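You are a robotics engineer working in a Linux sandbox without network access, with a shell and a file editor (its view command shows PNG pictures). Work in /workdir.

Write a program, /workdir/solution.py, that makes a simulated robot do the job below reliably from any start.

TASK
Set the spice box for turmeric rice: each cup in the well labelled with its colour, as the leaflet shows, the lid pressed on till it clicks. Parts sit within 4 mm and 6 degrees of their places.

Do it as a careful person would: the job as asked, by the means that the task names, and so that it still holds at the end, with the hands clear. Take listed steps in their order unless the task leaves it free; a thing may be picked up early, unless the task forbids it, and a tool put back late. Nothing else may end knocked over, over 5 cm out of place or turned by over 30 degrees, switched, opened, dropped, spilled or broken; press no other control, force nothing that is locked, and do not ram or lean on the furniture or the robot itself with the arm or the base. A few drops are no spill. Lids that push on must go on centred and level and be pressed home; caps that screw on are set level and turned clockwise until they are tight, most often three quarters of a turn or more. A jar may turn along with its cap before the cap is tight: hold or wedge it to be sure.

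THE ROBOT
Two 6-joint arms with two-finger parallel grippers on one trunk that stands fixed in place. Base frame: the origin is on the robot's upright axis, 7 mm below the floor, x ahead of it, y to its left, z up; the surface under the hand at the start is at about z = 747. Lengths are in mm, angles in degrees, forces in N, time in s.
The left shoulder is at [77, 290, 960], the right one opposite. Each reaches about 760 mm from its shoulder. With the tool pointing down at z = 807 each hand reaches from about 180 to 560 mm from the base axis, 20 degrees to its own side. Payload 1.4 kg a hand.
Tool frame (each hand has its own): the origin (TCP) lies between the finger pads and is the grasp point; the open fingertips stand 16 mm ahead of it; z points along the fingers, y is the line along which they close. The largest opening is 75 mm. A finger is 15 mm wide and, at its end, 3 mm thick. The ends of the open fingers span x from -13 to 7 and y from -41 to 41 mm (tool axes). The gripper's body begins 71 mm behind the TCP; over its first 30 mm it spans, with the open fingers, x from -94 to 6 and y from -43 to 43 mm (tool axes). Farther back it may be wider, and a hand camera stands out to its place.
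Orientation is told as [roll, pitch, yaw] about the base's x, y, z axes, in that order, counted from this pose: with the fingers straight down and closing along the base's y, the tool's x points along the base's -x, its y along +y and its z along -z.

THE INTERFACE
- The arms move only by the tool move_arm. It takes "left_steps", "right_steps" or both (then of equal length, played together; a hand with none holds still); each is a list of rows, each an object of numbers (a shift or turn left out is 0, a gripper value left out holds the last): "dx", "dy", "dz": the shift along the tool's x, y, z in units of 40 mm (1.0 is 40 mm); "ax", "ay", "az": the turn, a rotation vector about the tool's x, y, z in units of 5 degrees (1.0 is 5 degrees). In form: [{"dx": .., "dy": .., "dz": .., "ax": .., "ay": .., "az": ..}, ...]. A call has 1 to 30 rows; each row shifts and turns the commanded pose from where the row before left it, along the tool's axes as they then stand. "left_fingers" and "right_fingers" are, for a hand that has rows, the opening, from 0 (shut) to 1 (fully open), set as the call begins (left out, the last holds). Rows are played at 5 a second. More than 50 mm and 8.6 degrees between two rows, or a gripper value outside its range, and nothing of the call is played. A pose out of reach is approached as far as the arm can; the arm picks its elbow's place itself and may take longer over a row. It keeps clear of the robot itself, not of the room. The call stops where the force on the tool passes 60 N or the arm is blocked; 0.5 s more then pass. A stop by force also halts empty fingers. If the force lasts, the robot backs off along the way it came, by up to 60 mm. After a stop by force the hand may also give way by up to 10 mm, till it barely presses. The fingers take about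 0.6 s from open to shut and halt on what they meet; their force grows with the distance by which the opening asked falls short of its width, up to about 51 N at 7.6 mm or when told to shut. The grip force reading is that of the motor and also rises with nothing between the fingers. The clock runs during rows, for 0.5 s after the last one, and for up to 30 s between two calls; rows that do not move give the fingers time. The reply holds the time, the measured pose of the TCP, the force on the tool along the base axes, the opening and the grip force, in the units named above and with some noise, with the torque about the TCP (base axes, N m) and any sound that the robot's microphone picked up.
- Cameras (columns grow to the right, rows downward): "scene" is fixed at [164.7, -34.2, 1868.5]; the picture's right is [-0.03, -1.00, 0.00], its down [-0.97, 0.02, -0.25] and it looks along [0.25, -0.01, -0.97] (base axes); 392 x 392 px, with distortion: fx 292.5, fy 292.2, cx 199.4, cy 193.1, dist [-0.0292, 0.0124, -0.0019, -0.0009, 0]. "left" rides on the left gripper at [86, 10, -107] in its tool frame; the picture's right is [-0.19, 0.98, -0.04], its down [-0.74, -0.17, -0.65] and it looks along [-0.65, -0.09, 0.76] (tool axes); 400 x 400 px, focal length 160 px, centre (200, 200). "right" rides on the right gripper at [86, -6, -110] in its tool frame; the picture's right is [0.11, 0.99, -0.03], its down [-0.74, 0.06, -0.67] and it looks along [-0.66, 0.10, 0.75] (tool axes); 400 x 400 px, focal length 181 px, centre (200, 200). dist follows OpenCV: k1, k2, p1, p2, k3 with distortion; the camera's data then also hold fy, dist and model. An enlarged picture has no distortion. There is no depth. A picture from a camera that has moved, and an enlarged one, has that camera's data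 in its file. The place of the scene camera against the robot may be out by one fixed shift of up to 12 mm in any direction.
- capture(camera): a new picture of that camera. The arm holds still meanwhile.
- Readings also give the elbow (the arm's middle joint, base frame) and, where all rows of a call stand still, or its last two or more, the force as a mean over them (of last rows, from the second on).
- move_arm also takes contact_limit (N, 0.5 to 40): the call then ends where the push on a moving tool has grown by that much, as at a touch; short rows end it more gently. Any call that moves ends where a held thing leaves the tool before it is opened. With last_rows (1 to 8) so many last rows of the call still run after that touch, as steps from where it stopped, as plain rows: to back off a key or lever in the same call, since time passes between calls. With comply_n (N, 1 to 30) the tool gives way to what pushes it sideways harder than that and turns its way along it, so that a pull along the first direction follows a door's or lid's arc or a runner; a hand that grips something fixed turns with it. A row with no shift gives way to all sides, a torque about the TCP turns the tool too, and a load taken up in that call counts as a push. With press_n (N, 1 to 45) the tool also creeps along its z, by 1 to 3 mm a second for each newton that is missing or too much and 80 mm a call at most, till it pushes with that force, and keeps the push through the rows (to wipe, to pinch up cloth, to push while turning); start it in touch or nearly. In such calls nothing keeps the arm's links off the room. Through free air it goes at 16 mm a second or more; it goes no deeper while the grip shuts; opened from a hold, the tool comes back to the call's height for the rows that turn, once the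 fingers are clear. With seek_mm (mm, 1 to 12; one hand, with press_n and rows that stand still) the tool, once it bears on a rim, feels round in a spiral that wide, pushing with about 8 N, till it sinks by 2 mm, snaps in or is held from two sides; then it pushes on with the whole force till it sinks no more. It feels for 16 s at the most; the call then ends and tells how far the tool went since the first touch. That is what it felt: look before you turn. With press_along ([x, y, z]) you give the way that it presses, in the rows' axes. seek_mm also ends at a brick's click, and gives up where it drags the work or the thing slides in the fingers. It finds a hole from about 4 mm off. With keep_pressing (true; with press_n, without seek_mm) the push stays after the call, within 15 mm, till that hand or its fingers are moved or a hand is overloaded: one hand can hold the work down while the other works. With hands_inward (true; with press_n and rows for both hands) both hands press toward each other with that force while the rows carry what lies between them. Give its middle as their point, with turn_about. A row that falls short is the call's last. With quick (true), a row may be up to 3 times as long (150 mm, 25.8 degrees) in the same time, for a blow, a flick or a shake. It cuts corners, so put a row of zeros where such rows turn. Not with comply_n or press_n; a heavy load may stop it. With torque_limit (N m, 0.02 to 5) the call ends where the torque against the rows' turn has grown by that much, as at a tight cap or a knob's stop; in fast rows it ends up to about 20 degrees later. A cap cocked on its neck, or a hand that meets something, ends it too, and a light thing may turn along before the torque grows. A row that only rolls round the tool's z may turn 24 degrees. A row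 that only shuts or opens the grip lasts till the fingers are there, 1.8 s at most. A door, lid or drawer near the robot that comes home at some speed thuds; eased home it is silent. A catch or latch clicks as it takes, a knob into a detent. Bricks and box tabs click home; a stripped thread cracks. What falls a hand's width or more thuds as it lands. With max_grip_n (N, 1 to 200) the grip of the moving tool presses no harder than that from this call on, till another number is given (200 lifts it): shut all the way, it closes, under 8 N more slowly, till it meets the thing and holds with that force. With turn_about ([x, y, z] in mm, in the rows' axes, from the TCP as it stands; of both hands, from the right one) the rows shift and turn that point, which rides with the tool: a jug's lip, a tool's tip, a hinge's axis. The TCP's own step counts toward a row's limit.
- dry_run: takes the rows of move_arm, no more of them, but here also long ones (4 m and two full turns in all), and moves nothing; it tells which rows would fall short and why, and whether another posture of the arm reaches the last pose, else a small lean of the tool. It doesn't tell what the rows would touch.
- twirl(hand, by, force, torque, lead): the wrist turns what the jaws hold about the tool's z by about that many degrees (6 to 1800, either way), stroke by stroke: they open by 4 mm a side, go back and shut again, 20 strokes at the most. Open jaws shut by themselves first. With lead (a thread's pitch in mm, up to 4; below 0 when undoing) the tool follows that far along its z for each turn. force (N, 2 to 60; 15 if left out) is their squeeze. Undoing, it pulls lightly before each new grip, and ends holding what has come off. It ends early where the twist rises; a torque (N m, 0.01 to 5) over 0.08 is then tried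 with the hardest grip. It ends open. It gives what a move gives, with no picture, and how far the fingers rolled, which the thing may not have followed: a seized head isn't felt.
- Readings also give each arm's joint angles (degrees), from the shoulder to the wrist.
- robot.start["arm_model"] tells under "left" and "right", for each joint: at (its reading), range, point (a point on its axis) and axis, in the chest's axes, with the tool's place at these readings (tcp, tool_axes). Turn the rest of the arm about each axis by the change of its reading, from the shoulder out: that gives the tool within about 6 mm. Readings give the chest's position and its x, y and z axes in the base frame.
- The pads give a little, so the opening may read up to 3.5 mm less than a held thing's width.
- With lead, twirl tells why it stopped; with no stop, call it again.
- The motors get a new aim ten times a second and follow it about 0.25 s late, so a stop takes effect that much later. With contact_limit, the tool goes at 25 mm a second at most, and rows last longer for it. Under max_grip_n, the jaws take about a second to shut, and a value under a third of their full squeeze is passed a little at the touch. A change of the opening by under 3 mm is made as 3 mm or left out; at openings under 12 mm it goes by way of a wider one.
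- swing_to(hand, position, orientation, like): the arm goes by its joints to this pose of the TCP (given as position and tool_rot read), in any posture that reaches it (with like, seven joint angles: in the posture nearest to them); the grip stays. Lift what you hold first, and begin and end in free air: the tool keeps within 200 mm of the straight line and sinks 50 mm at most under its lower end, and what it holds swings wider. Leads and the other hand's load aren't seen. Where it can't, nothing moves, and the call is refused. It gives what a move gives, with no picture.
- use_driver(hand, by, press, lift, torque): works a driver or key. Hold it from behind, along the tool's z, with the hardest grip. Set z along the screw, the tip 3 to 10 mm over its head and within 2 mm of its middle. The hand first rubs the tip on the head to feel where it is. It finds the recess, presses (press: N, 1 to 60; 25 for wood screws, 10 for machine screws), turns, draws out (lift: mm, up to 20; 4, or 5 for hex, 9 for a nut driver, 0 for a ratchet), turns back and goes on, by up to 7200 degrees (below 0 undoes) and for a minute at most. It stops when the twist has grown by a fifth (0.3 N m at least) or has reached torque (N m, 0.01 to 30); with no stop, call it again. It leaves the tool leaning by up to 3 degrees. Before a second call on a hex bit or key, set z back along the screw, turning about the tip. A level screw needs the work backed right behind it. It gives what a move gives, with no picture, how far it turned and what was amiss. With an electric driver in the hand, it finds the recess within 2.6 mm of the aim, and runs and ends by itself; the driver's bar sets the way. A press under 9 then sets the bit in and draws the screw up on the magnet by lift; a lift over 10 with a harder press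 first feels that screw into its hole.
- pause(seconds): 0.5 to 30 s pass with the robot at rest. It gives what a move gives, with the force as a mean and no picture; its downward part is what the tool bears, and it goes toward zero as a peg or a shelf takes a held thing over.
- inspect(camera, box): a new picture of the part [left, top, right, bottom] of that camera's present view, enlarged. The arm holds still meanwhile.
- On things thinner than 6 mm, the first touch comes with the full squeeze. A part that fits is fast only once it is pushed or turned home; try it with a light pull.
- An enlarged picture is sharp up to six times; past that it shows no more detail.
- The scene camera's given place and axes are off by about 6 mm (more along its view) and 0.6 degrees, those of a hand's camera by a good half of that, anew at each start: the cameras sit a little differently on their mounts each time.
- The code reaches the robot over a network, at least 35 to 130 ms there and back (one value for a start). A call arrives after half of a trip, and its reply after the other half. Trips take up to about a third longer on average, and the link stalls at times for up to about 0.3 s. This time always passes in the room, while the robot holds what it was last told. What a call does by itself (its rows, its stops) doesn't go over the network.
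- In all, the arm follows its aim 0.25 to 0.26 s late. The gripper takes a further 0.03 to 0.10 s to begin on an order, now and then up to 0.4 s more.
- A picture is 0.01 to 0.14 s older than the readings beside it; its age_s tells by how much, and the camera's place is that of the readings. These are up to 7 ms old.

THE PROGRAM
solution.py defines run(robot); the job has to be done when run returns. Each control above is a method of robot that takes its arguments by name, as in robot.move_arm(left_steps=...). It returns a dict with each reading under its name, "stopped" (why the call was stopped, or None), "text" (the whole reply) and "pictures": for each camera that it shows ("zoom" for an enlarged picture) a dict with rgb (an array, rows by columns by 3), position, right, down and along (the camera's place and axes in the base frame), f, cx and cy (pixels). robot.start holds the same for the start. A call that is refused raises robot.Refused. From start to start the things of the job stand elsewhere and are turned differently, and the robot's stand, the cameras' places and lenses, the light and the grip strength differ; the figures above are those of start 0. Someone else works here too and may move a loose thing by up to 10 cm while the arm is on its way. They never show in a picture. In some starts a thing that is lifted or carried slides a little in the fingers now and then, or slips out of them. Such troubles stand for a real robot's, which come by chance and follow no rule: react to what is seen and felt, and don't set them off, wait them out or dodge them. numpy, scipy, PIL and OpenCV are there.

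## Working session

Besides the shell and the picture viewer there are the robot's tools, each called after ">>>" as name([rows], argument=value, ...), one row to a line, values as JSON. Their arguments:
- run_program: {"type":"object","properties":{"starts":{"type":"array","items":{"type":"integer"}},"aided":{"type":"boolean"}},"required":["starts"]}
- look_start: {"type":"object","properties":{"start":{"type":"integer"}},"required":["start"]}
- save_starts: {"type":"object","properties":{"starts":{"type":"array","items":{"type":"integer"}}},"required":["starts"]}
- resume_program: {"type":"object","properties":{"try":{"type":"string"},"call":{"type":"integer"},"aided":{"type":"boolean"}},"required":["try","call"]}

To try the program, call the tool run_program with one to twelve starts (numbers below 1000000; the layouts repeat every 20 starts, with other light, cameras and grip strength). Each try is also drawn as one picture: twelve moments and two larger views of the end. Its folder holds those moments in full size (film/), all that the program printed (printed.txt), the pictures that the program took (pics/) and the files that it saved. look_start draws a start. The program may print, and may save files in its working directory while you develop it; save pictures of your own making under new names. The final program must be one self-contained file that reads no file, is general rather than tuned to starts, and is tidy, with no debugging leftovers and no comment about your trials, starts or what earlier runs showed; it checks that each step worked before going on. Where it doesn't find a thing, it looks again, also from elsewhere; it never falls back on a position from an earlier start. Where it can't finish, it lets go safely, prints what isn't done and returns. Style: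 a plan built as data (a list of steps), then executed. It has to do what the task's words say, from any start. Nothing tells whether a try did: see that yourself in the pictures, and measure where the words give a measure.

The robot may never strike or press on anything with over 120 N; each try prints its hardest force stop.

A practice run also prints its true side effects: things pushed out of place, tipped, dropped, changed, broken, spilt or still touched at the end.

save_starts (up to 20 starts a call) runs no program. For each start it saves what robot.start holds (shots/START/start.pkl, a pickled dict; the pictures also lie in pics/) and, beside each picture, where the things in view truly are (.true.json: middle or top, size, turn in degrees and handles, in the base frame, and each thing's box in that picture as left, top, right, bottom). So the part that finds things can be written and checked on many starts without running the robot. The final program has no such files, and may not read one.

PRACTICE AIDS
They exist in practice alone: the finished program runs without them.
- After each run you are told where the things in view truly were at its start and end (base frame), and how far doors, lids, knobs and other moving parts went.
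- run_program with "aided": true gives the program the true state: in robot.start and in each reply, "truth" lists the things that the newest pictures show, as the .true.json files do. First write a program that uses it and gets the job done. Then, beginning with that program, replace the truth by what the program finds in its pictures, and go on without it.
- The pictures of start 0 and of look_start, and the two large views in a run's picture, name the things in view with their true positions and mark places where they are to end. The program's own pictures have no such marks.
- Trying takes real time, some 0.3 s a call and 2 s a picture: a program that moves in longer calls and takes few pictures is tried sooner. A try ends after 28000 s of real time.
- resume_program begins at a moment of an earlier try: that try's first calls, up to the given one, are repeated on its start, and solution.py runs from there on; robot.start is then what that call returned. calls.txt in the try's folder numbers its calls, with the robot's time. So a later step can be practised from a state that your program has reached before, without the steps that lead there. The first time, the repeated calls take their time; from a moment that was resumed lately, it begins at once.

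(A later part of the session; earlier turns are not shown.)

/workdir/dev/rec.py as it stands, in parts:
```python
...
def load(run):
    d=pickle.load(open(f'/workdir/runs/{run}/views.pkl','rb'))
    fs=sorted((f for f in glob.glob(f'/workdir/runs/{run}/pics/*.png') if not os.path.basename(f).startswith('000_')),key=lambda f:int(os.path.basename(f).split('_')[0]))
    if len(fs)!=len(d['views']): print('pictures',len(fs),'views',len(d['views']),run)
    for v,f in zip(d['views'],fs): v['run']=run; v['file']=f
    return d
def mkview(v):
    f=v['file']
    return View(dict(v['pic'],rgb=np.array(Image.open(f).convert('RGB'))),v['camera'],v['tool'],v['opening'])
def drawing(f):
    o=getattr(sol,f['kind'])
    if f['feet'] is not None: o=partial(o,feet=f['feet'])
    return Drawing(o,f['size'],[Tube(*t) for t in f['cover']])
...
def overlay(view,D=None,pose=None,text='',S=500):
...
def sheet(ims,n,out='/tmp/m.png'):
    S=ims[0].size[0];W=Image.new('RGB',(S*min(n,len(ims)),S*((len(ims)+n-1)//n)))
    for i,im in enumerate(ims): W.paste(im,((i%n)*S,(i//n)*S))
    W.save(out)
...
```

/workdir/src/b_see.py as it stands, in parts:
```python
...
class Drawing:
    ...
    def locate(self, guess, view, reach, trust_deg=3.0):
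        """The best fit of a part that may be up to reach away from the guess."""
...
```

```bash
cd /workdir && cat dev/dbg.py dev/rec.py dev/t3.py dev/t4.py build.sh; ls runs
```

```text
# ================================================================ DEBUG ADD-ON
import pickle, time, traceback, os, sys
np.set_printoptions(suppress=True, precision=2, linewidth=200)
DBG = dict(truth={}, views=[], n=0, scene=None, pic=None, t0=time.time())
LOGF = open('log.txt', 'w')
def note(*a):
    print('[%d]' % DBG['n'], *a, file=LOGF, flush=True)
class Spy:
    def __init__(s, robot):
        s._r = robot; s.start = robot.start; s.Refused = robot.Refused; s._t(robot.start)
    def _t(s, r):
        t = r.get('truth')
        if t:
            t = t['things'] if isinstance(t, dict) else t
            for x in t:
                x.setdefault('tilt', 0); x.setdefault('yaw', 0)
                o = DBG['truth'].get(x['name'])
                if o and (np.abs(np.subtract(o['centre'], x['centre'])).max() > 1.5 or abs(o['tilt']-x['tilt'])>1):
                    note('      TRUTH', x['name'], x['centre'], 'tilt', x['tilt'], 'yaw', x['yaw'])
                    DBG['truth'][x['name']] = x
                elif not o: DBG['truth'][x['name']] = x
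            DBG['now'] = {x['name']: x for x in t}
    def __getattr__(s, name):
        f = getattr(s._r, name)
        def call(**k):
            r = f(**k); DBG['n'] += 1
            if r.get('pictures'): s._t(r)
            odd = [l for l in r['text'].split('\n') if not l.startswith(('left_', 'right_', 'chest', 'left joints', 'right joints', 'time'))]
            if name not in ('capture', 'inspect') and (odd or r.get('stopped')): note('   REPLY', name, r.get('stopped'), odd)
            return r
        return call
_vi = View.__init__
def _view(s, picture, camera, tool, opening):
    _vi(s, picture, camera, tool, opening); s.n = DBG['n']
    sc = DBG['scene']
    s.rec = dict(n=s.n, pic={k: v for k, v in picture.items() if k != 'rgb'}, camera=camera, tool=tool, opening=opening, truth=DBG.get('now'), fits=[], size=sc.size, table_z=sc.table_z, who=[f.name for f in traceback.extract_stack()[-7:-2] if f.name != 'wrapped_'])
    DBG['views'].append(s.rec)
View.__init__ = _view
_fit = Drawing.fit
def _f(s, guess, view, *a, **k):
    f = _fit(s, guess, view, *a, **k); o = s.outline
    view.rec['fits'].append(dict(kind=getattr(o, 'func', o).__name__, feet=getattr(o, 'keywords', {}).get('feet'), size=s.size, cover=[tuple(t) for t in s.cover], guess=guess, args=(a, k), pose=f.pose, support=f.support, count=f.count))
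    return f
Drawing.fit = _f
def lastfit():
    v = DBG['views'][-1]
    if not v['fits']: return ''
    f = max([f for f in v['fits'] if f['kind'] == v['fits'][-1]['kind']], key=lambda f: f['support'])
    return '%s sup %.2f/%d at %s lean %.1f' % (f['kind'][:3], f['support'], f['count'], f['pose'][:3, 3].round(1), lean_of(f['pose']))
def brief(x):
    if isinstance(x, Arm): return x.name
    if isinstance(x, np.ndarray): return str(x[:3, 3].round(1)) if x.shape == (4, 4) else (str(x.round(2)) if x.size < 10 else 'arr')
    if isinstance(x, (float, np.floating)): return '%.2f' % x
    if isinstance(x, (str, int, bool)) or x is None: return str(x)
    if isinstance(x, (tuple, list)) and len(x) < 9 and not (x and isinstance(x[0], (Tube, Sighting))): return '(' + ', '.join(brief(y) for y in x) + ')'
    return '.'
def watch(owner, name, after=None, before=False):
    g = globals()
    if (name not in g if owner is None else not hasattr(owner, name)): return
    f = g[name] if owner is None else getattr(owner, name)
    def wrapped_(*a, **k):
        if before: note('>>', name, *[brief(x) for x in a])
        try: r = f(*a, **k)
        except Trouble as t:
            note('  !!', name, t, lastfit()); raise
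        if after: note('  ', name, after(r, *a))
        return r
    if owner is None: g[name] = wrapped_
    else: setattr(owner, name, wrapped_)
_si = Scene.__init__
def _s(s, robot): DBG['scene'] = s; _si(s, robot)
Scene.__init__ = _s
def tpos(n):
    t = DBG['truth'].get(n); return np.r_[t['centre'][:2], t['foot_top_z'][0]] if t else np.full(3, np.nan)
RING = ["chilli powder", "curry leaf", "peanut", "cumin", "mustard seed", "urad dal"]
def ringok(s):
    a = [np.arctan2(s.well_of[k][1], s.well_of[k][0]) for k in RING]
    return 'RING_OK' if np.allclose(wrapped(np.diff(a)), np.pi / 3) and not s.well_of['turmeric'][:2].any() else 'RING_BAD'
for n in ('fit_box_near', 'see_box', 'see_cup', 'see_lid'): watch(Scene, n, lambda r, *a: lastfit())
watch(Scene, 'find_box', lambda r, s: (s.box[:3, 3], tpos('spice box')), True)
watch(Scene, 'read_labels', lambda r, s: ringok(s), True)
watch(Scene, 'find_lid', lambda r, s: (lastfit(), s.lid[:3, 3] - tpos('spice box lid')), True)
watch(Scene, 'find_cups', lambda r, s: ' '.join('%s %s' % (k[:4], (p[:3, 3] - np.nan_to_num(tpos(k + ' cup'))).round()) for k, p in s.loose.items()), True)
watch(None, 'calibrate', lambda r, arms, *a: 'box %s dia %.1f (true %s) misfit %.2f ' % (r[0][:3, 3], r[1] * 206, DBG['truth'].get('spice box', {}).get('size'), r[2]) + ' '.join(str(np.degrees(x.offsets)) + str(x.mount_error[:3, 3]) for x in arms))
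watch(None, 'best_assignment', lambda r, c: (r[0], 'lead %.2f' % r[1], np.array(c)[np.arange(len(c)), r[0]]))
watch(None, 'spice_tint', lambda r, *a: (r, lastfit()))
watch(None, 'small_rounds', lambda r, *a: len(r))
watch(None, 'wooden_rounds', lambda r, *a: r)
for n in ('take', 'seat_cup', 'set_down', 'slide_box', 'steer_in', 'press_home', 'let_go', 'place_cup', 'fit_lid', 'check_seated', 'recover'): watch(None, n, lambda r, *a: 'done ' + brief(r), True)
watch(None, 'offset_from_seat', lambda r, sc, arm, *a: '%s  lag %s' % (r, (arm.target - arm.pose)[:3, 3].round(1)))
watch(None, 'best_route', lambda r, *a: brief(r))
watch(Arm, 'settle', lambda r, s, p, *a: '%s err %s rot %s' % (s.name, (s.pose - p)[:3, 3], np.degrees(turn_between(p, s.pose))))
watch(Arm, 'shut', lambda r, s, *a: (s.opening, 'size', round(DBG['scene'].size * 48, 1)))
watch(Arm, 'push', lambda r, s, *a: (a, s.force, (s.pose - s.target)[:3, 3], np.degrees(turn_between(s.target, s.pose))))
watch(None, 'see_held', lambda r, arm, *a: 'top in tool %s lean %.1f' % (apply(arm.held, 35 * DBG['scene'].size * UP), lean_of(arm.pose @ arm.held)))
watch(None, 'plan_pull', lambda r, *a: brief(r))
if 'PLAN' in globals():
    def _re(a):
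        if isinstance(a, partial): return partial(_re(a.func), **a.keywords)
        return getattr(Scene, a.__name__, None) or globals()[a.__name__]
    PLAN = [Step(s.what, _re(s.action)) for s in PLAN]
if 'run' in globals(): _run = run
def run(robot):
    try: _run(Spy(robot))
    except Exception:
        note(traceback.format_exc()); print(traceback.format_exc()[-600:])
    note('END real %.0f s' % (time.time() - DBG['t0']))
    pickle.dump(dict(views=DBG['views'], truth=DBG['truth']), open('views.pkl', 'wb'))
import sys,glob,pickle,os
sys.path.insert(0,'/workdir/dev')
from sol import *
import sol
from PIL import Image, ImageDraw
np.set_printoptions(suppress=True,precision=2,linewidth=200)
def load(run):
    d=pickle.load(open(f'/workdir/runs/{run}/views.pkl','rb'))
    fs=sorted((f for f in glob.glob(f'/workdir/runs/{run}/pics/*.png') if not os.path.basename(f).startswith('000_')),key=lambda f:int(os.path.basename(f).split('_')[0]))
    if len(fs)!=len(d['views']): print('pictures',len(fs),'views',len(d['views']),run)
    for v,f in zip(d['views'],fs): v['run']=run; v['file']=f
    return d
def mkview(v):
    f=v['file']
    return View(dict(v['pic'],rgb=np.array(Image.open(f).convert('RGB'))),v['camera'],v['tool'],v['opening'])
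def drawing(f):
    o=getattr(sol,f['kind'])
    if f['feet'] is not None: o=partial(o,feet=f['feet'])
    return Drawing(o,f['size'],[Tube(*t) for t in f['cover']])
def bestfit(v): return max([f for f in v['fits'] if f['kind']==v['fits'][-1]['kind']],key=lambda f:f['support'])
def overlay(view,D=None,pose=None,text='',S=500):
    g=min(3.0,200/np.percentile(view.rgb,98))
    im=Image.fromarray(np.clip(view.rgb*g,0,255).astype(np.uint8)).resize((S,S),Image.BICUBIC);k=S/view.size;dr=ImageDraw.Draw(im)
    if D is not None:
        m=D.matches(pose,view,.35)
        for p,r in zip(view.project(m[:,:3])*k,m):
            ok=abs(r[6])<.8*r[8] and r[7]>.25
            dr.rectangle([p[0]-.6,p[1]-.6,p[0]+.6,p[1]+.6],fill=(0,255,0) if ok else (255,0,255))
    dr.text((3,3),text,fill=(255,255,0));return im
def sheet(ims,n,out='/tmp/m.png'):
    S=ims[0].size[0];W=Image.new('RGB',(S*min(n,len(ims)),S*((len(ims)+n-1)//n)))
    for i,im in enumerate(ims): W.paste(im,((i%n)*S,(i//n)*S))
    W.save(out)
if __name__=='__main__':
    ims=[];n=int(sys.argv[1]);S=int(sys.argv[2])
    for a in sys.argv[3:]:
        if 'start' in a: V={v['n']:v for v in load(a)['views']};continue
        v=V[int(a)];view=mkview(v)
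        if v['fits']:
            f=bestfit(v);ims.append(overlay(view,drawing(f),f['pose'],'%s %s %.2f'%(v['run'],a,f['support']),S))
        else: ims.append(overlay(view,text=v['run']+' '+a,S=S))
    sheet(ims,n)
from rec import *
import time
for run in sys.argv[1:]:
    d=load(run);out=[]
    for v in d['views']:
        if 'find_cups' in v['who'] and v['fits']:
            view=mkview(v);f0=v['fits'][0];t=time.time()
            f=drawing(f0).locate(f0['guess'],view,12)
            near=min(length(np.array(x['centre'][:2])-f.pose[:2,3]) for k,x in d['truth'].items() if k.endswith(' cup'))
            out.append('%d:%s%.2f>%.2f z%.0f'%(v['n'],'T' if near<25 else 'f',bestfit(v)['support'],f.support,f.pose[2,3]-v['table_z']))
    print(run,' '.join(out),time.time()-t)
from rec import *
import time
def resid(D,pose,view):
    m=D.matches(pose,view,.9);m=m[m[:,7]>.6];loc=apply(inverse(pose),m[:,:3])/D.size;r=length(loc[:,:2]);mm=m[:,6]/length(m[:,3:6])
    near=(loc[:,:2]@apply(inverse(pose),view.eye)[:2])>0;top=loc[:,2]>CUP_H-1
    return np.array([np.median(mm[k]) if k.any() else np.nan for k in((r<23.5)&near&top,(r<23.5)&~near&top,(r>23.5)&top,loc[:,2]<2.9,(loc[:,2]>2.9)&~top)])
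for run in sys.argv[1:]:
    d=load(run)
    for v in d['views']:
        if 'see_cup' in v['who'] and v['fits']:
            view=mkview(v);f0=v['fits'][0];t=time.time();D=drawing(f0)
            f=D.locate(f0['guess'],view,7 if 'see_held' in v['who'] else 16,6)
            print(v['n'],'%.2f>%.2f'%(bestfit(v)['support'],f.support),f.count,f.pose[:3,3],apply(inverse(view.tool)@f.pose,CUP_H*D.size*UP),'%.1f'%lean_of(f.pose),resid(D,f.pose,view),'%.2fs'%(time.time()-t))
#!/bin/bash
# build.sh [extra files appended]
cd /workdir; cat src/[a-z]_*.py > dev/sol.py; cat dev/sol.py "$@" > solution.py; python3 -m py_compile solution.py
002_start0
003_start0
004_start20
004_start24
004_start28
004_start29
004_start36
004_start48
005_start0
005_start20
006_start40
007_start40
008_start13
008_start8
009_start1
010_start2
010_start3
011_start2
011_start3
012_start5
```

```bash
cd /workdir && ls runs/012_start5 && python3 dev/t4.py 012_start5 2>&1 | tail -50; cat runs/012_start5/log.txt | head -150 | cut -c1-220
```

```text
calls.txt
film
film.png
log.txt
pics
printed.txt
solution.py
views.pkl
53 0.83>0.83 166 [ 523.21 -254.26  736.22] [13.29  0.9  50.65] 0.8 [ 0.01 -0.06  0.14 -0.56  0.02] 0.29s
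56 0.81>0.83 165 [ 522.13 -254.39  737.01] [ 3.71  1.06 21.16] 0.3 [-0.   -0.01  0.06 -1.09 -0.05] 0.31s
58 0.79>0.86 165 [ 522.54 -254.34  736.89] [-3.75  1.21 -2.4 ] 0.3 [-0.01 -0.03  0.07 -1.1   0.07] 0.33s
60 0.75>0.83 165 [ 522.74 -254.84  736.71] [-5.79  0.13 -3.68] 0.3 [-0.01 -0.02  0.09 -1.15  0.08] 0.30s
62 0.77>0.82 165 [ 523.85 -254.8   781.96] [-6.04  0.15 -3.36] 0.3 [ 0.   -0.04  0.09 -0.83  0.05] 0.31s
66 0.78>0.84 165 [461.92  45.68 797.39] [-5.85  0.13 -3.55] 0.4 [-0.01 -0.03  0.14 -1.06  0.18] 0.32s
70 0.77>0.84 165 [461.01  45.77 801.05] [-5.85  0.14 -3.54] 1.0 [-0.   -0.03  0.13 -1.07  0.17] 0.31s
75 0.80>0.88 165 [461.81  43.84 788.49] [-5.83  0.13 -3.65] 1.0 [ 0.   -0.05  0.15 -0.97  0.14] 0.32s
79 0.79>0.87 165 [461.24  43.84 765.82] [-5.85  0.13 -3.6 ] 0.8 [-0.   -0.05  0.19 -1.11  0.14] 0.32s
82 0.77>0.85 165 [463.52  45.27 765.14] [-5.78  0.12 -3.68] 0.6 [ 0.   -0.05  0.19 -1.22  0.12] 0.32s
85 0.79>0.89 165 [462.27  43.99 763.74] [-5.7   0.11 -3.79] 0.9 [-0.01 -0.04  0.18  0.02  0.07] 0.31s
88 0.86>0.85 165 [461.76  43.48 760.71] [-6.01  0.14 -3.4 ] 0.8 [-0.   -0.06  0.18 -0.56  0.15] 0.30s
91 0.78>0.87 165 [465.19  45.48 762.17] [-5.8   0.12 -3.65] 0.3 [ 0.   -0.06  0.17 -1.18  0.13] 0.31s
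94 0.95>0.89 165 [462.7   43.31 758.4 ] [-6.01  0.14 -3.42] 0.7 [ 0.   -0.06  0.19 -0.62  0.2 ] 0.29s
97 0.79>0.87 165 [460.78  45.62 764.51] [-5.82  0.13 -3.64] 0.9 [-0.   -0.05  0.19 -1.01  0.12] 0.32s
100 0.81>0.84 165 [463.35  45.93 763.61] [-5.82  0.11 -3.66] 0.4 [-0.   -0.04  0.18 -1.13  0.11] 0.32s
103 0.91>0.92 165 [460.1   42.08 759.4 ] [-5.87  0.12 -3.61] 1.1 [-0.01 -0.06  0.18 -0.33  0.13] 0.31s
106 0.79>0.88 165 [458.15  44.55 766.52] [-5.84  0.14 -3.61] 1.0 [-0.01 -0.06  0.19 -0.37  0.11] 0.32s
109 0.77>0.85 165 [461.89  45.18 764.13] [-5.9   0.13 -3.56] 1.0 [-0.   -0.06  0.18 -1.12  0.15] 0.32s
112 0.91>0.90 165 [462.76  43.8  760.89] [-5.68  0.09 -3.85] 1.0 [-0.02 -0.05  0.16  0.14  0.06] 0.31s
115 0.78>0.87 165 [464.44  45.16 760.93] [-5.7   0.11 -3.82] 1.3 [-0.01 -0.06  0.17 -1.13  0.09] 0.30s
118 1.00>0.98 139 [463.42  43.96 756.85] [-5.73  0.11 -3.81] 1.2 [-0.   -0.04  0.17   nan  0.07] 0.28s
121 1.00>0.99 139 [464.45  45.11 756.62] [-5.65  0.11 -3.88] 1.0 [-0.02 -0.05  0.17   nan  0.06] 0.28s
124 1.00>0.99 135 [465.91  46.25 750.45] [-5.72  0.11 -3.78] 1.2 [-0.03 -0.06  0.18   nan  0.07] 0.26s
127 1.00>0.99 135 [464.34  48.32 749.03] [-5.71  0.11 -3.78] 1.2 [-0.01 -0.05  0.17   nan  0.07] 0.26s
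134 0.98>0.99 134 [464.43  47.81 746.48] [19.11 -1.3  67.26] 0.0 [-0.01 -0.04  0.13   nan  0.09] 0.25s
137 0.33>0.53 166 [ 432.02 -265.01  733.22] [16.09 -0.01 54.25] 3.1 [ 0.   -0.16  0.3  -0.11  0.31] 0.25s
165 0.46>0.50 166 [ 432.33 -265.16  733.44] [18.2  -0.34 51.6 ] 3.2 [ 0.   -0.17  0.28 -0.05  0.38] 0.25s
193 0.34>0.60 166 [ 430.74 -266.94  734.71] [18.67 -2.17 50.04] 2.0 [-0.1  -0.05  0.13 -0.73  0.24] 0.25s
221 0.35>0.49 166 [ 432.15 -264.93  732.97] [16.9  -1.52 50.93] 3.1 [-0.01 -0.16  0.24 -0.09  0.24] 0.25s
249 0.33>0.47 166 [ 432.43 -264.68  733.09] [16.21 -0.98 54.19] 3.2 [ 0.   -0.06  0.35 -0.12  0.26] 0.26s
[0] >> find_box .
[1]    wooden_rounds [array([464.,  12., 795.])]
[4]    wooden_rounds [array([476.,   4., 795.])]
[5]    fit_box_near box sup 0.92/880 at [477.2   2.6 745.4] lean 4.3
[5]    find_box (array([477.23,   2.58, 745.39]), array([466.,  34., 733.]))
[7]    fit_box_near box sup 0.92/872 at [477.2   5.9 742.9] lean 4.4
[9]    fit_box_near box sup 0.93/774 at [470.5  11.  741.1] lean 3.9
[11]    fit_box_near box sup 0.93/722 at [472.8  14.7 748.9] lean 4.4
[13]    fit_box_near box sup 0.91/768 at [475.5  10.1 743.2] lean 5.1
[16]    fit_box_near box sup 0.91/871 at [452.4  26.  721. ] lean 3.5
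[18]    fit_box_near box sup 0.91/853 at [455.8  24.4 722.7] lean 3.5
[20]    fit_box_near box sup 0.92/799 at [458.8  29.4 718.6] lean 3.4
[22]    fit_box_near box sup 0.93/795 at [460.9  27.5 722.4] lean 3.0
[22]    calibrate box [463.64  46.04 734.31] dia 203.8 (true [205.0, 205.0, 50.0]) misfit 1.06 [ 1.81  1.01 -0.22  3.46  1.58 -1.73][ 0.26 -2.13  1.19] [ 2.37 -0.74  0.37 -2.28 -1.17 -1.33][-1.79  2.64 -0.07]
[22] >> read_labels .
[26]    best_assignment (array([2, 1, 4, 3, 6, 5, 0]), 'lead 0.28', array([0.18, 0.19, 0.41, 0.19, 0.24, 0.18, 0.48]))
[26]    read_labels RING_OK
[26] >> find_lid .
[28]    wooden_rounds [array([544.  , 364.  , 747.67]), array([488.  , 208.  , 747.67])]
[29]    find_lid ('lid sup 0.76/320 at [546.8 365.7 732.3] lean 0.9', array([-14.23,  24.73,  -0.7 ]))
[31] >> find_cups .
[34]    small_rounds 16
[35]    spice_tint (array([0.03, 0.07, 0.14], dtype=float32), 'cup sup 1.00/165 at [ 429.8 -266.4  737.3] lean 0.5')
[36]    spice_tint (array([ 1.35,  0.31, -0.6 ], dtype=float32), 'cup sup 0.96/165 at [ 417.8 -185.3  735.6] lean 0.3')
[37]    spice_tint (array([ 0.29,  0.55, -1.16], dtype=float32), 'cup sup 0.97/127 at [ 407.4 -331.4  736.2] lean 0.6')
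[38]    spice_tint (array([ 0.27,  2.33, -0.01], dtype=float32), 'cup sup 0.92/166 at [ 522.8 -252.5  734.3] lean 1.0')
[39]    spice_tint (array([ 0.15,  0.  , -1.94], dtype=float32), 'cup sup 0.83/165 at [ 524.4 -335.3  734. ] lean 0.9')
[40]    spice_tint (array([ 0.45,  0.18, -0.23], dtype=float32), 'cup sup 0.81/165 at [ 571.6 -171.8  733.2] lean 0.6')
[41]    spice_tint (array([-0.47, -0.18, -0.05], dtype=float32), 'cup sup 0.66/111 at [421.1 -23.9 744.9] lean 4.5')
[42]    spice_tint (array([-0.72,  0.9 , -1.09], dtype=float32), 'cup sup 0.85/157 at [ 583.5 -364.6  735.1] lean 0.3')
[43]    spice_tint (array([ 0.04, -0.19,  0.13], dtype=float32), 'cup sup 0.68/103 at [480.1 -27.9 744.4] lean 1.7')
[44]    spice_tint (array([ 0.32, -0.19, -0.22], dtype=float32), 'cup sup 0.68/129 at [395.6  24.7 750.8] lean 0.5')
[45]    spice_tint (array([-0.06,  0.72, -0.18], dtype=float32), 'cup sup 0.65/142 at [453.1  19.4 750.5] lean 0.6')
[46]    spice_tint (array([-0.19, -0.18, -0.1 ], dtype=float32), 'cup sup 0.60/146 at [511.9  17.1 747.2] lean 0.3')
[47]    spice_tint (array([-0.22, -0.25,  0.62], dtype=float32), 'cup sup 0.40/113 at [427.7  66.6 745.4] lean 7.0')
[48]    spice_tint (array([-0.2 , -0.27, -0.25], dtype=float32), 'cup sup 0.66/147 at [487.3  68.2 748.7] lean 0.1')
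[49]    spice_tint (array([ 0.23,  0.15, -1.08], dtype=float32), 'cup sup 0.37/166 at [718.1 -64.2 750.4] lean 1.5')
[50]    spice_tint (array([-0.15, -0.13,  0.39], dtype=float32), 'cup sup 0.39/166 at [ 805.3 -137.3  739.2] lean 3.4')
[50]    best_assignment (array([3, 0, 4, 7, 1, 2, 5]), 'lead 0.14', array([0.3 , 0.07, 0.16, 0.12, 0.22, 0.14, 0.23]))
[50]    find_cups turm [ 8. 15.  0.] urad [ 9. 11.  0.] must [11. 14.  0.] curr [12. 17.  0.] chil [ 6. 10.  0.] cumi [11. 10.  0.] pean [ 4. 16.  0.]
[50] >> place_cup .
[50] >> take . (right, 17.00, 0.31) 0.10 [ 521.3 -252.5  737.3] . 34.63 47.50 59.50 25
[53]    see_cup cup sup 0.83/166 at [ 523.2 -254.3  736.2] lean 0.7
[55]    settle right err [-0.62 -0.67 -0.34] rot [-0.07  0.22  0.05]
[56]    see_cup cup sup 0.81/165 at [ 522.3 -254.4  736.9] lean 0.3
[57]    settle right err [ 0.04 -0.68 -1.13] rot [-0.04 -0.08  0.05]
[58]    see_cup cup sup 0.79/157 at [ 522.7 -254.3  736.8] lean 0.3
[59]    shut (47.1, 'size', np.float64(47.5))
[60]    see_cup cup sup 0.75/121 at [ 526.4 -254.1  734.7] lean 1.3
[60]    see_held top in tool [-7.96  0.27 -0.87] lean 1.3
[61]    settle right err [-0.43 -0.52 -2.7 ] rot [0.01 0.33 0.19]
[62]       TRUTH turmeric cup [514.0, -268.0, 800.0] tilt 0 yaw 57.0
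[62]    see_cup cup sup 0.77/118 at [ 523.8 -254.8  782. ] lean 0.2
[62]    see_held top in tool [-6.03  0.15 -3.38] lean 0.2
[62]    take done None
[62] >> seat_cup . turmeric 0.71
[66]       TRUTH turmeric cup [465.0, 32.0, 814.0] tilt 1 yaw 91.0
[66]    see_cup cup sup 0.78/120 at [463.7  47.5 796. ] lean 0.7
[66]    see_held top in tool [-7.4   0.13 -1.6 ] lean 0.7
[67]    see_box box sup 0.90/640 at [463.5  47.4 734.5] lean 0.1
[69]    settle right err [-0.4   0.32 -2.1 ] rot [-0.06  0.3  -0.  ]
[70]       TRUTH turmeric cup [463.0, 32.0, 818.0] tilt 1 yaw 92.0
[70]    see_cup cup sup 0.77/119 at [463.   47.8 799.5] lean 0.1
[70]    see_held top in tool [-7.55  0.13 -1.4 ] lean 0.1
[71]    see_box box sup 0.92/642 at [464.   47.3 734.5] lean 0.2
[74]    settle right err [ 0.18 -1.23 -2.84] rot [-0.08  0.04  0.04]
[75]       TRUTH turmeric cup [464.0, 31.0, 805.0] tilt 1 yaw 92.0
[75]    see_cup cup sup 0.80/119 at [463.8  45.8 787. ] lean 0.1
[75]    see_held top in tool [-7.52  0.13 -1.54] lean 0.1
[76]    see_box box sup 0.90/650 at [464.5  46.3 734.5] lean 0.2
[78]    settle right err [-1.2   0.03 -0.81] rot [ 0.06  0.15 -0.  ]
[78] >> steer_in . right [ 0.  0. 12.] . 12.86
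[79]       TRUTH turmeric cup [463.0, 32.0, 783.0] tilt 1 yaw 92.0
[79]    see_cup cup sup 0.79/119 at [463.4  46.  764.2] lean 0.3
[79]    see_held top in tool [-7.64  0.14 -1.36] lean 0.3
[80]    see_box box sup 0.88/581 at [464.5  46.  734.2] lean 0.1
[80]    offset_from_seat [-1.16 -0.01 18.21]  lag [1.1 0.5 0.8]
[82]       TRUTH turmeric cup [465.0, 33.0, 782.0] tilt 1 yaw 92.0
[82]    see_cup cup sup 0.77/119 at [465.7  47.5 763.5] lean 0.5
[82]    see_held top in tool [-7.63  0.14 -1.37] lean 0.5
[83]    see_box box sup 0.89/590 at [465.2  45.8 734.2] lean 0.2
[83]    offset_from_seat [ 0.58  1.74 17.37]  lag [-0.3 -0.9 -1.1]
[85]       TRUTH turmeric cup [463.0, 32.0, 780.0] tilt 1 yaw 92.0
[85]    see_cup cup sup 0.79/119 at [464.6  46.3 762. ] lean 0.4
[85]    see_held top in tool [-7.67  0.14 -1.32] lean 0.4
[86]    see_box box sup 0.87/570 at [465.3  45.8 734.4] lean 0.2
[86]    offset_from_seat [-0.75  0.57 15.25]  lag [ 0.4 -1.2 -1.3]
[88]       TRUTH turmeric cup [462.0, 32.0, 778.0] tilt 1 yaw 92.0
[88]    see_cup cup sup 0.86/119 at [463.   44.7 759.8] lean 0.2
[88]    see_held top in tool [-7.04  0.12 -2.11] lean 0.2
[89]    see_box box sup 0.88/556 at [465.1  45.6 734.4] lean 0.1
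[89]    offset_from_seat [-2.17 -0.86 13.54]  lag [ 1.9 -0.9  1.1]
[91]       TRUTH turmeric cup [466.0, 34.0, 779.0] tilt 0 yaw 92.0
[91]    see_cup cup sup 0.78/119 at [467.1  47.5 760.7] lean 0.7
[91]    see_held top in tool [-7.45  0.14 -1.58] lean 0.7
[92]    see_box box sup 0.88/585 at [465.3  45.6 734.5] lean 0.2
[92]    offset_from_seat [ 1.78  1.95 14.36]  lag [ 0.1 -2.2 -3.7]
[94]       TRUTH turmeric cup [463.0, 31.0, 775.0] tilt 1 yaw 92.0
[94]    see_cup cup sup 0.95/93 at [462.3  43.  758.6] lean 0.9
[94]    see_held top in tool [-5.76  0.12 -3.75] lean 0.9
[95]    see_box box sup 0.84/561 at [465.2  45.5 734.7] lean 0.2
[95]    offset_from_seat [-2.84 -2.42 12.04]  lag [ 1.2 -1.5 -0.1]
[97]       TRUTH turmeric cup [463.0, 32.0, 781.0] tilt 1 yaw 92.0
[97]    see_cup cup sup 0.79/121 at [462.9  47.8 762.9] lean 0.5
[97]    see_held top in tool [-7.63  0.17 -1.38] lean 0.5
[98]    see_box box sup 0.87/579 at [463.9  47.  734.4] lean 0.2
[98]    offset_from_seat [-0.98  0.78 16.51]  lag [ 1.5 -2.4 -0.9]
[100]       TRUTH turmeric cup [465.0, 34.0, 780.0] tilt 0 yaw 92.0
[100]    see_cup cup sup 0.81/119 at [465.6  48.2 761.9] lean 0.8
[100]    see_held top in tool [-7.69  0.15 -1.32] lean 0.8
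[101]    see_box box sup 0.86/588 at [465.1  45.9 734.6] lean 0.2
[101]    offset_from_seat [ 0.77  2.34 15.88]  lag [-0.3 -3.2 -1.5]
[103]       TRUTH turmeric cup [461.0, 30.0, 776.0] tilt 1 yaw 92.0
[103]    see_cup cup sup 0.91/116 at [460.5  42.5 759. ] lean 0.9
[103]    see_held top in tool [-6.25  0.14 -3.12] lean 0.9
[104]    see_box box sup 0.86/560 at [465.2  45.6 734.5] lean 0.1
[104]    offset_from_seat [-4.78 -2.86 12.8 ]  lag [ 2.5 -1.7  2.3]
[106]       TRUTH turmeric cup [461.0, 31.0, 783.0] tilt 1 yaw 92.0
[106]    see_cup cup sup 0.79/121 at [460.3  46.8 764.8] lean 0.6
[106]    see_held top in tool [-7.68  0.18 -1.3 ] lean 0.6
[107]    see_box box sup 0.89/569 at [463.8  47.4 734.5] lean 0.1
[107]    offset_from_seat [-3.5  -0.61 18.48]  lag [ 1.8 -2.2 -2. ]
[109]       TRUTH turmeric cup [463.0, 33.0, 781.0] tilt 1 yaw 92.0
[109]    see_cup cup sup 0.77/119 at [463.9  47.2 762.5] lean 0.6
[109]    see_held top in tool [-7.64  0.14 -1.38] lean 0.6
[110]    see_box box sup 0.86/582 at [465.1  45.6 734.2] lean 0.1
[110]    offset_from_seat [-1.11  1.73 16.53]  lag [ 0.9 -2.2 -2.8]
[112]       TRUTH turmeric cup [464.0, 32.0, 778.0] tilt 1 yaw 92.0
[112]    see_cup cup sup 0.91/115 at [462.7  43.7 760.9] lean 1.0
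[112]    see_held top in tool [-5.65  0.05 -3.9 ] lean 1.0
[113]    see_box box sup 0.87/556 at [465.4  45.5 734. ] lean 0.2
[113]    offset_from_seat [-2.62 -1.8  15.01]  lag [ 0.7 -2.5 -0.5]
[115]       TRUTH turmeric cup [466.0, 33.0, 778.0] tilt 1 yaw 92.0
[115]    see_cup cup sup 0.78/119 at [466.7  47.4 759.2] lean 0.6
[115]    see_held top in tool [-7.55  0.16 -1.47] lean 0.6
[116]    see_box box sup 0.88/582 at [465.4  45.8 734.1] lean 0.1
[116]    offset_from_seat [ 1.22  1.62 13.26]  lag [ 1.  -2.4 -0.6]
[118]       TRUTH turmeric cup [465.0, 32.0, 773.0] tilt 1 yaw 92.0
[118]    see_cup cup sup 1.00/89 at [463.3  43.9 756.9] lean 1.3
[118]    see_held top in tool [-5.7   0.12 -3.85] lean 1.3
[119]    see_box box sup 0.84/563 at [465.3  45.5 734.4] lean 0.2
[119]    offset_from_seat [-1.94 -1.56 10.58]  lag [ 1.1 -2.4  0. ]
[121]    see_cup cup sup 1.00/90 at [464.4  45.1 756.7] lean 1.0
[121]    see_held top in tool [-5.62  0.13 -3.93] lean 1.0
[122]    see_box box sup 0.85/564 at [465.2  45.7 734.3] lean 0.2
[122]    offset_from_seat [-0.79 -0.61 10.52]  lag [ 1.6 -2.3 -3.2]
[124]       TRUTH turmeric cup [467.0, 34.0, 767.0] tilt 1 yaw 92.0
[124]    see_cup cup sup 1.00/87 at [466.   46.3 750.4] lean 1.2
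[124]    see_held top in tool [-5.8   0.12 -3.69] lean 1.2
[125]    see_box box sup 0.88/584 at [465.4  45.7 734.4] lean 0.2
```

View /workdir/start0/pics/000_scene.png

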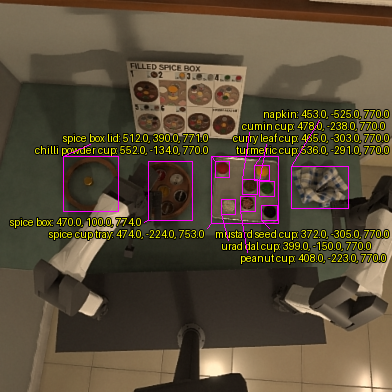

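```bash
cd /workdir && cat > dev/t5.py <<'E'
from rec import *
ims=[]
V={v['n']:v for v in load(sys.argv[1])['views']}
for n in sys.argv[2:]:
    v=V[int(n)];view=mkview(v);f0=v['fits'][0];D=drawing(f0);f=D.locate(f0['guess'],view,16,6)
    ims+= [overlay(view,text=n,S=700),overlay(view,D,f.pose,'%.2f'%f.support,S=700)]
sheet(ims,2)
E
python3 dev/t5.py 012_start5 137 58
```

```text
(no output)
```

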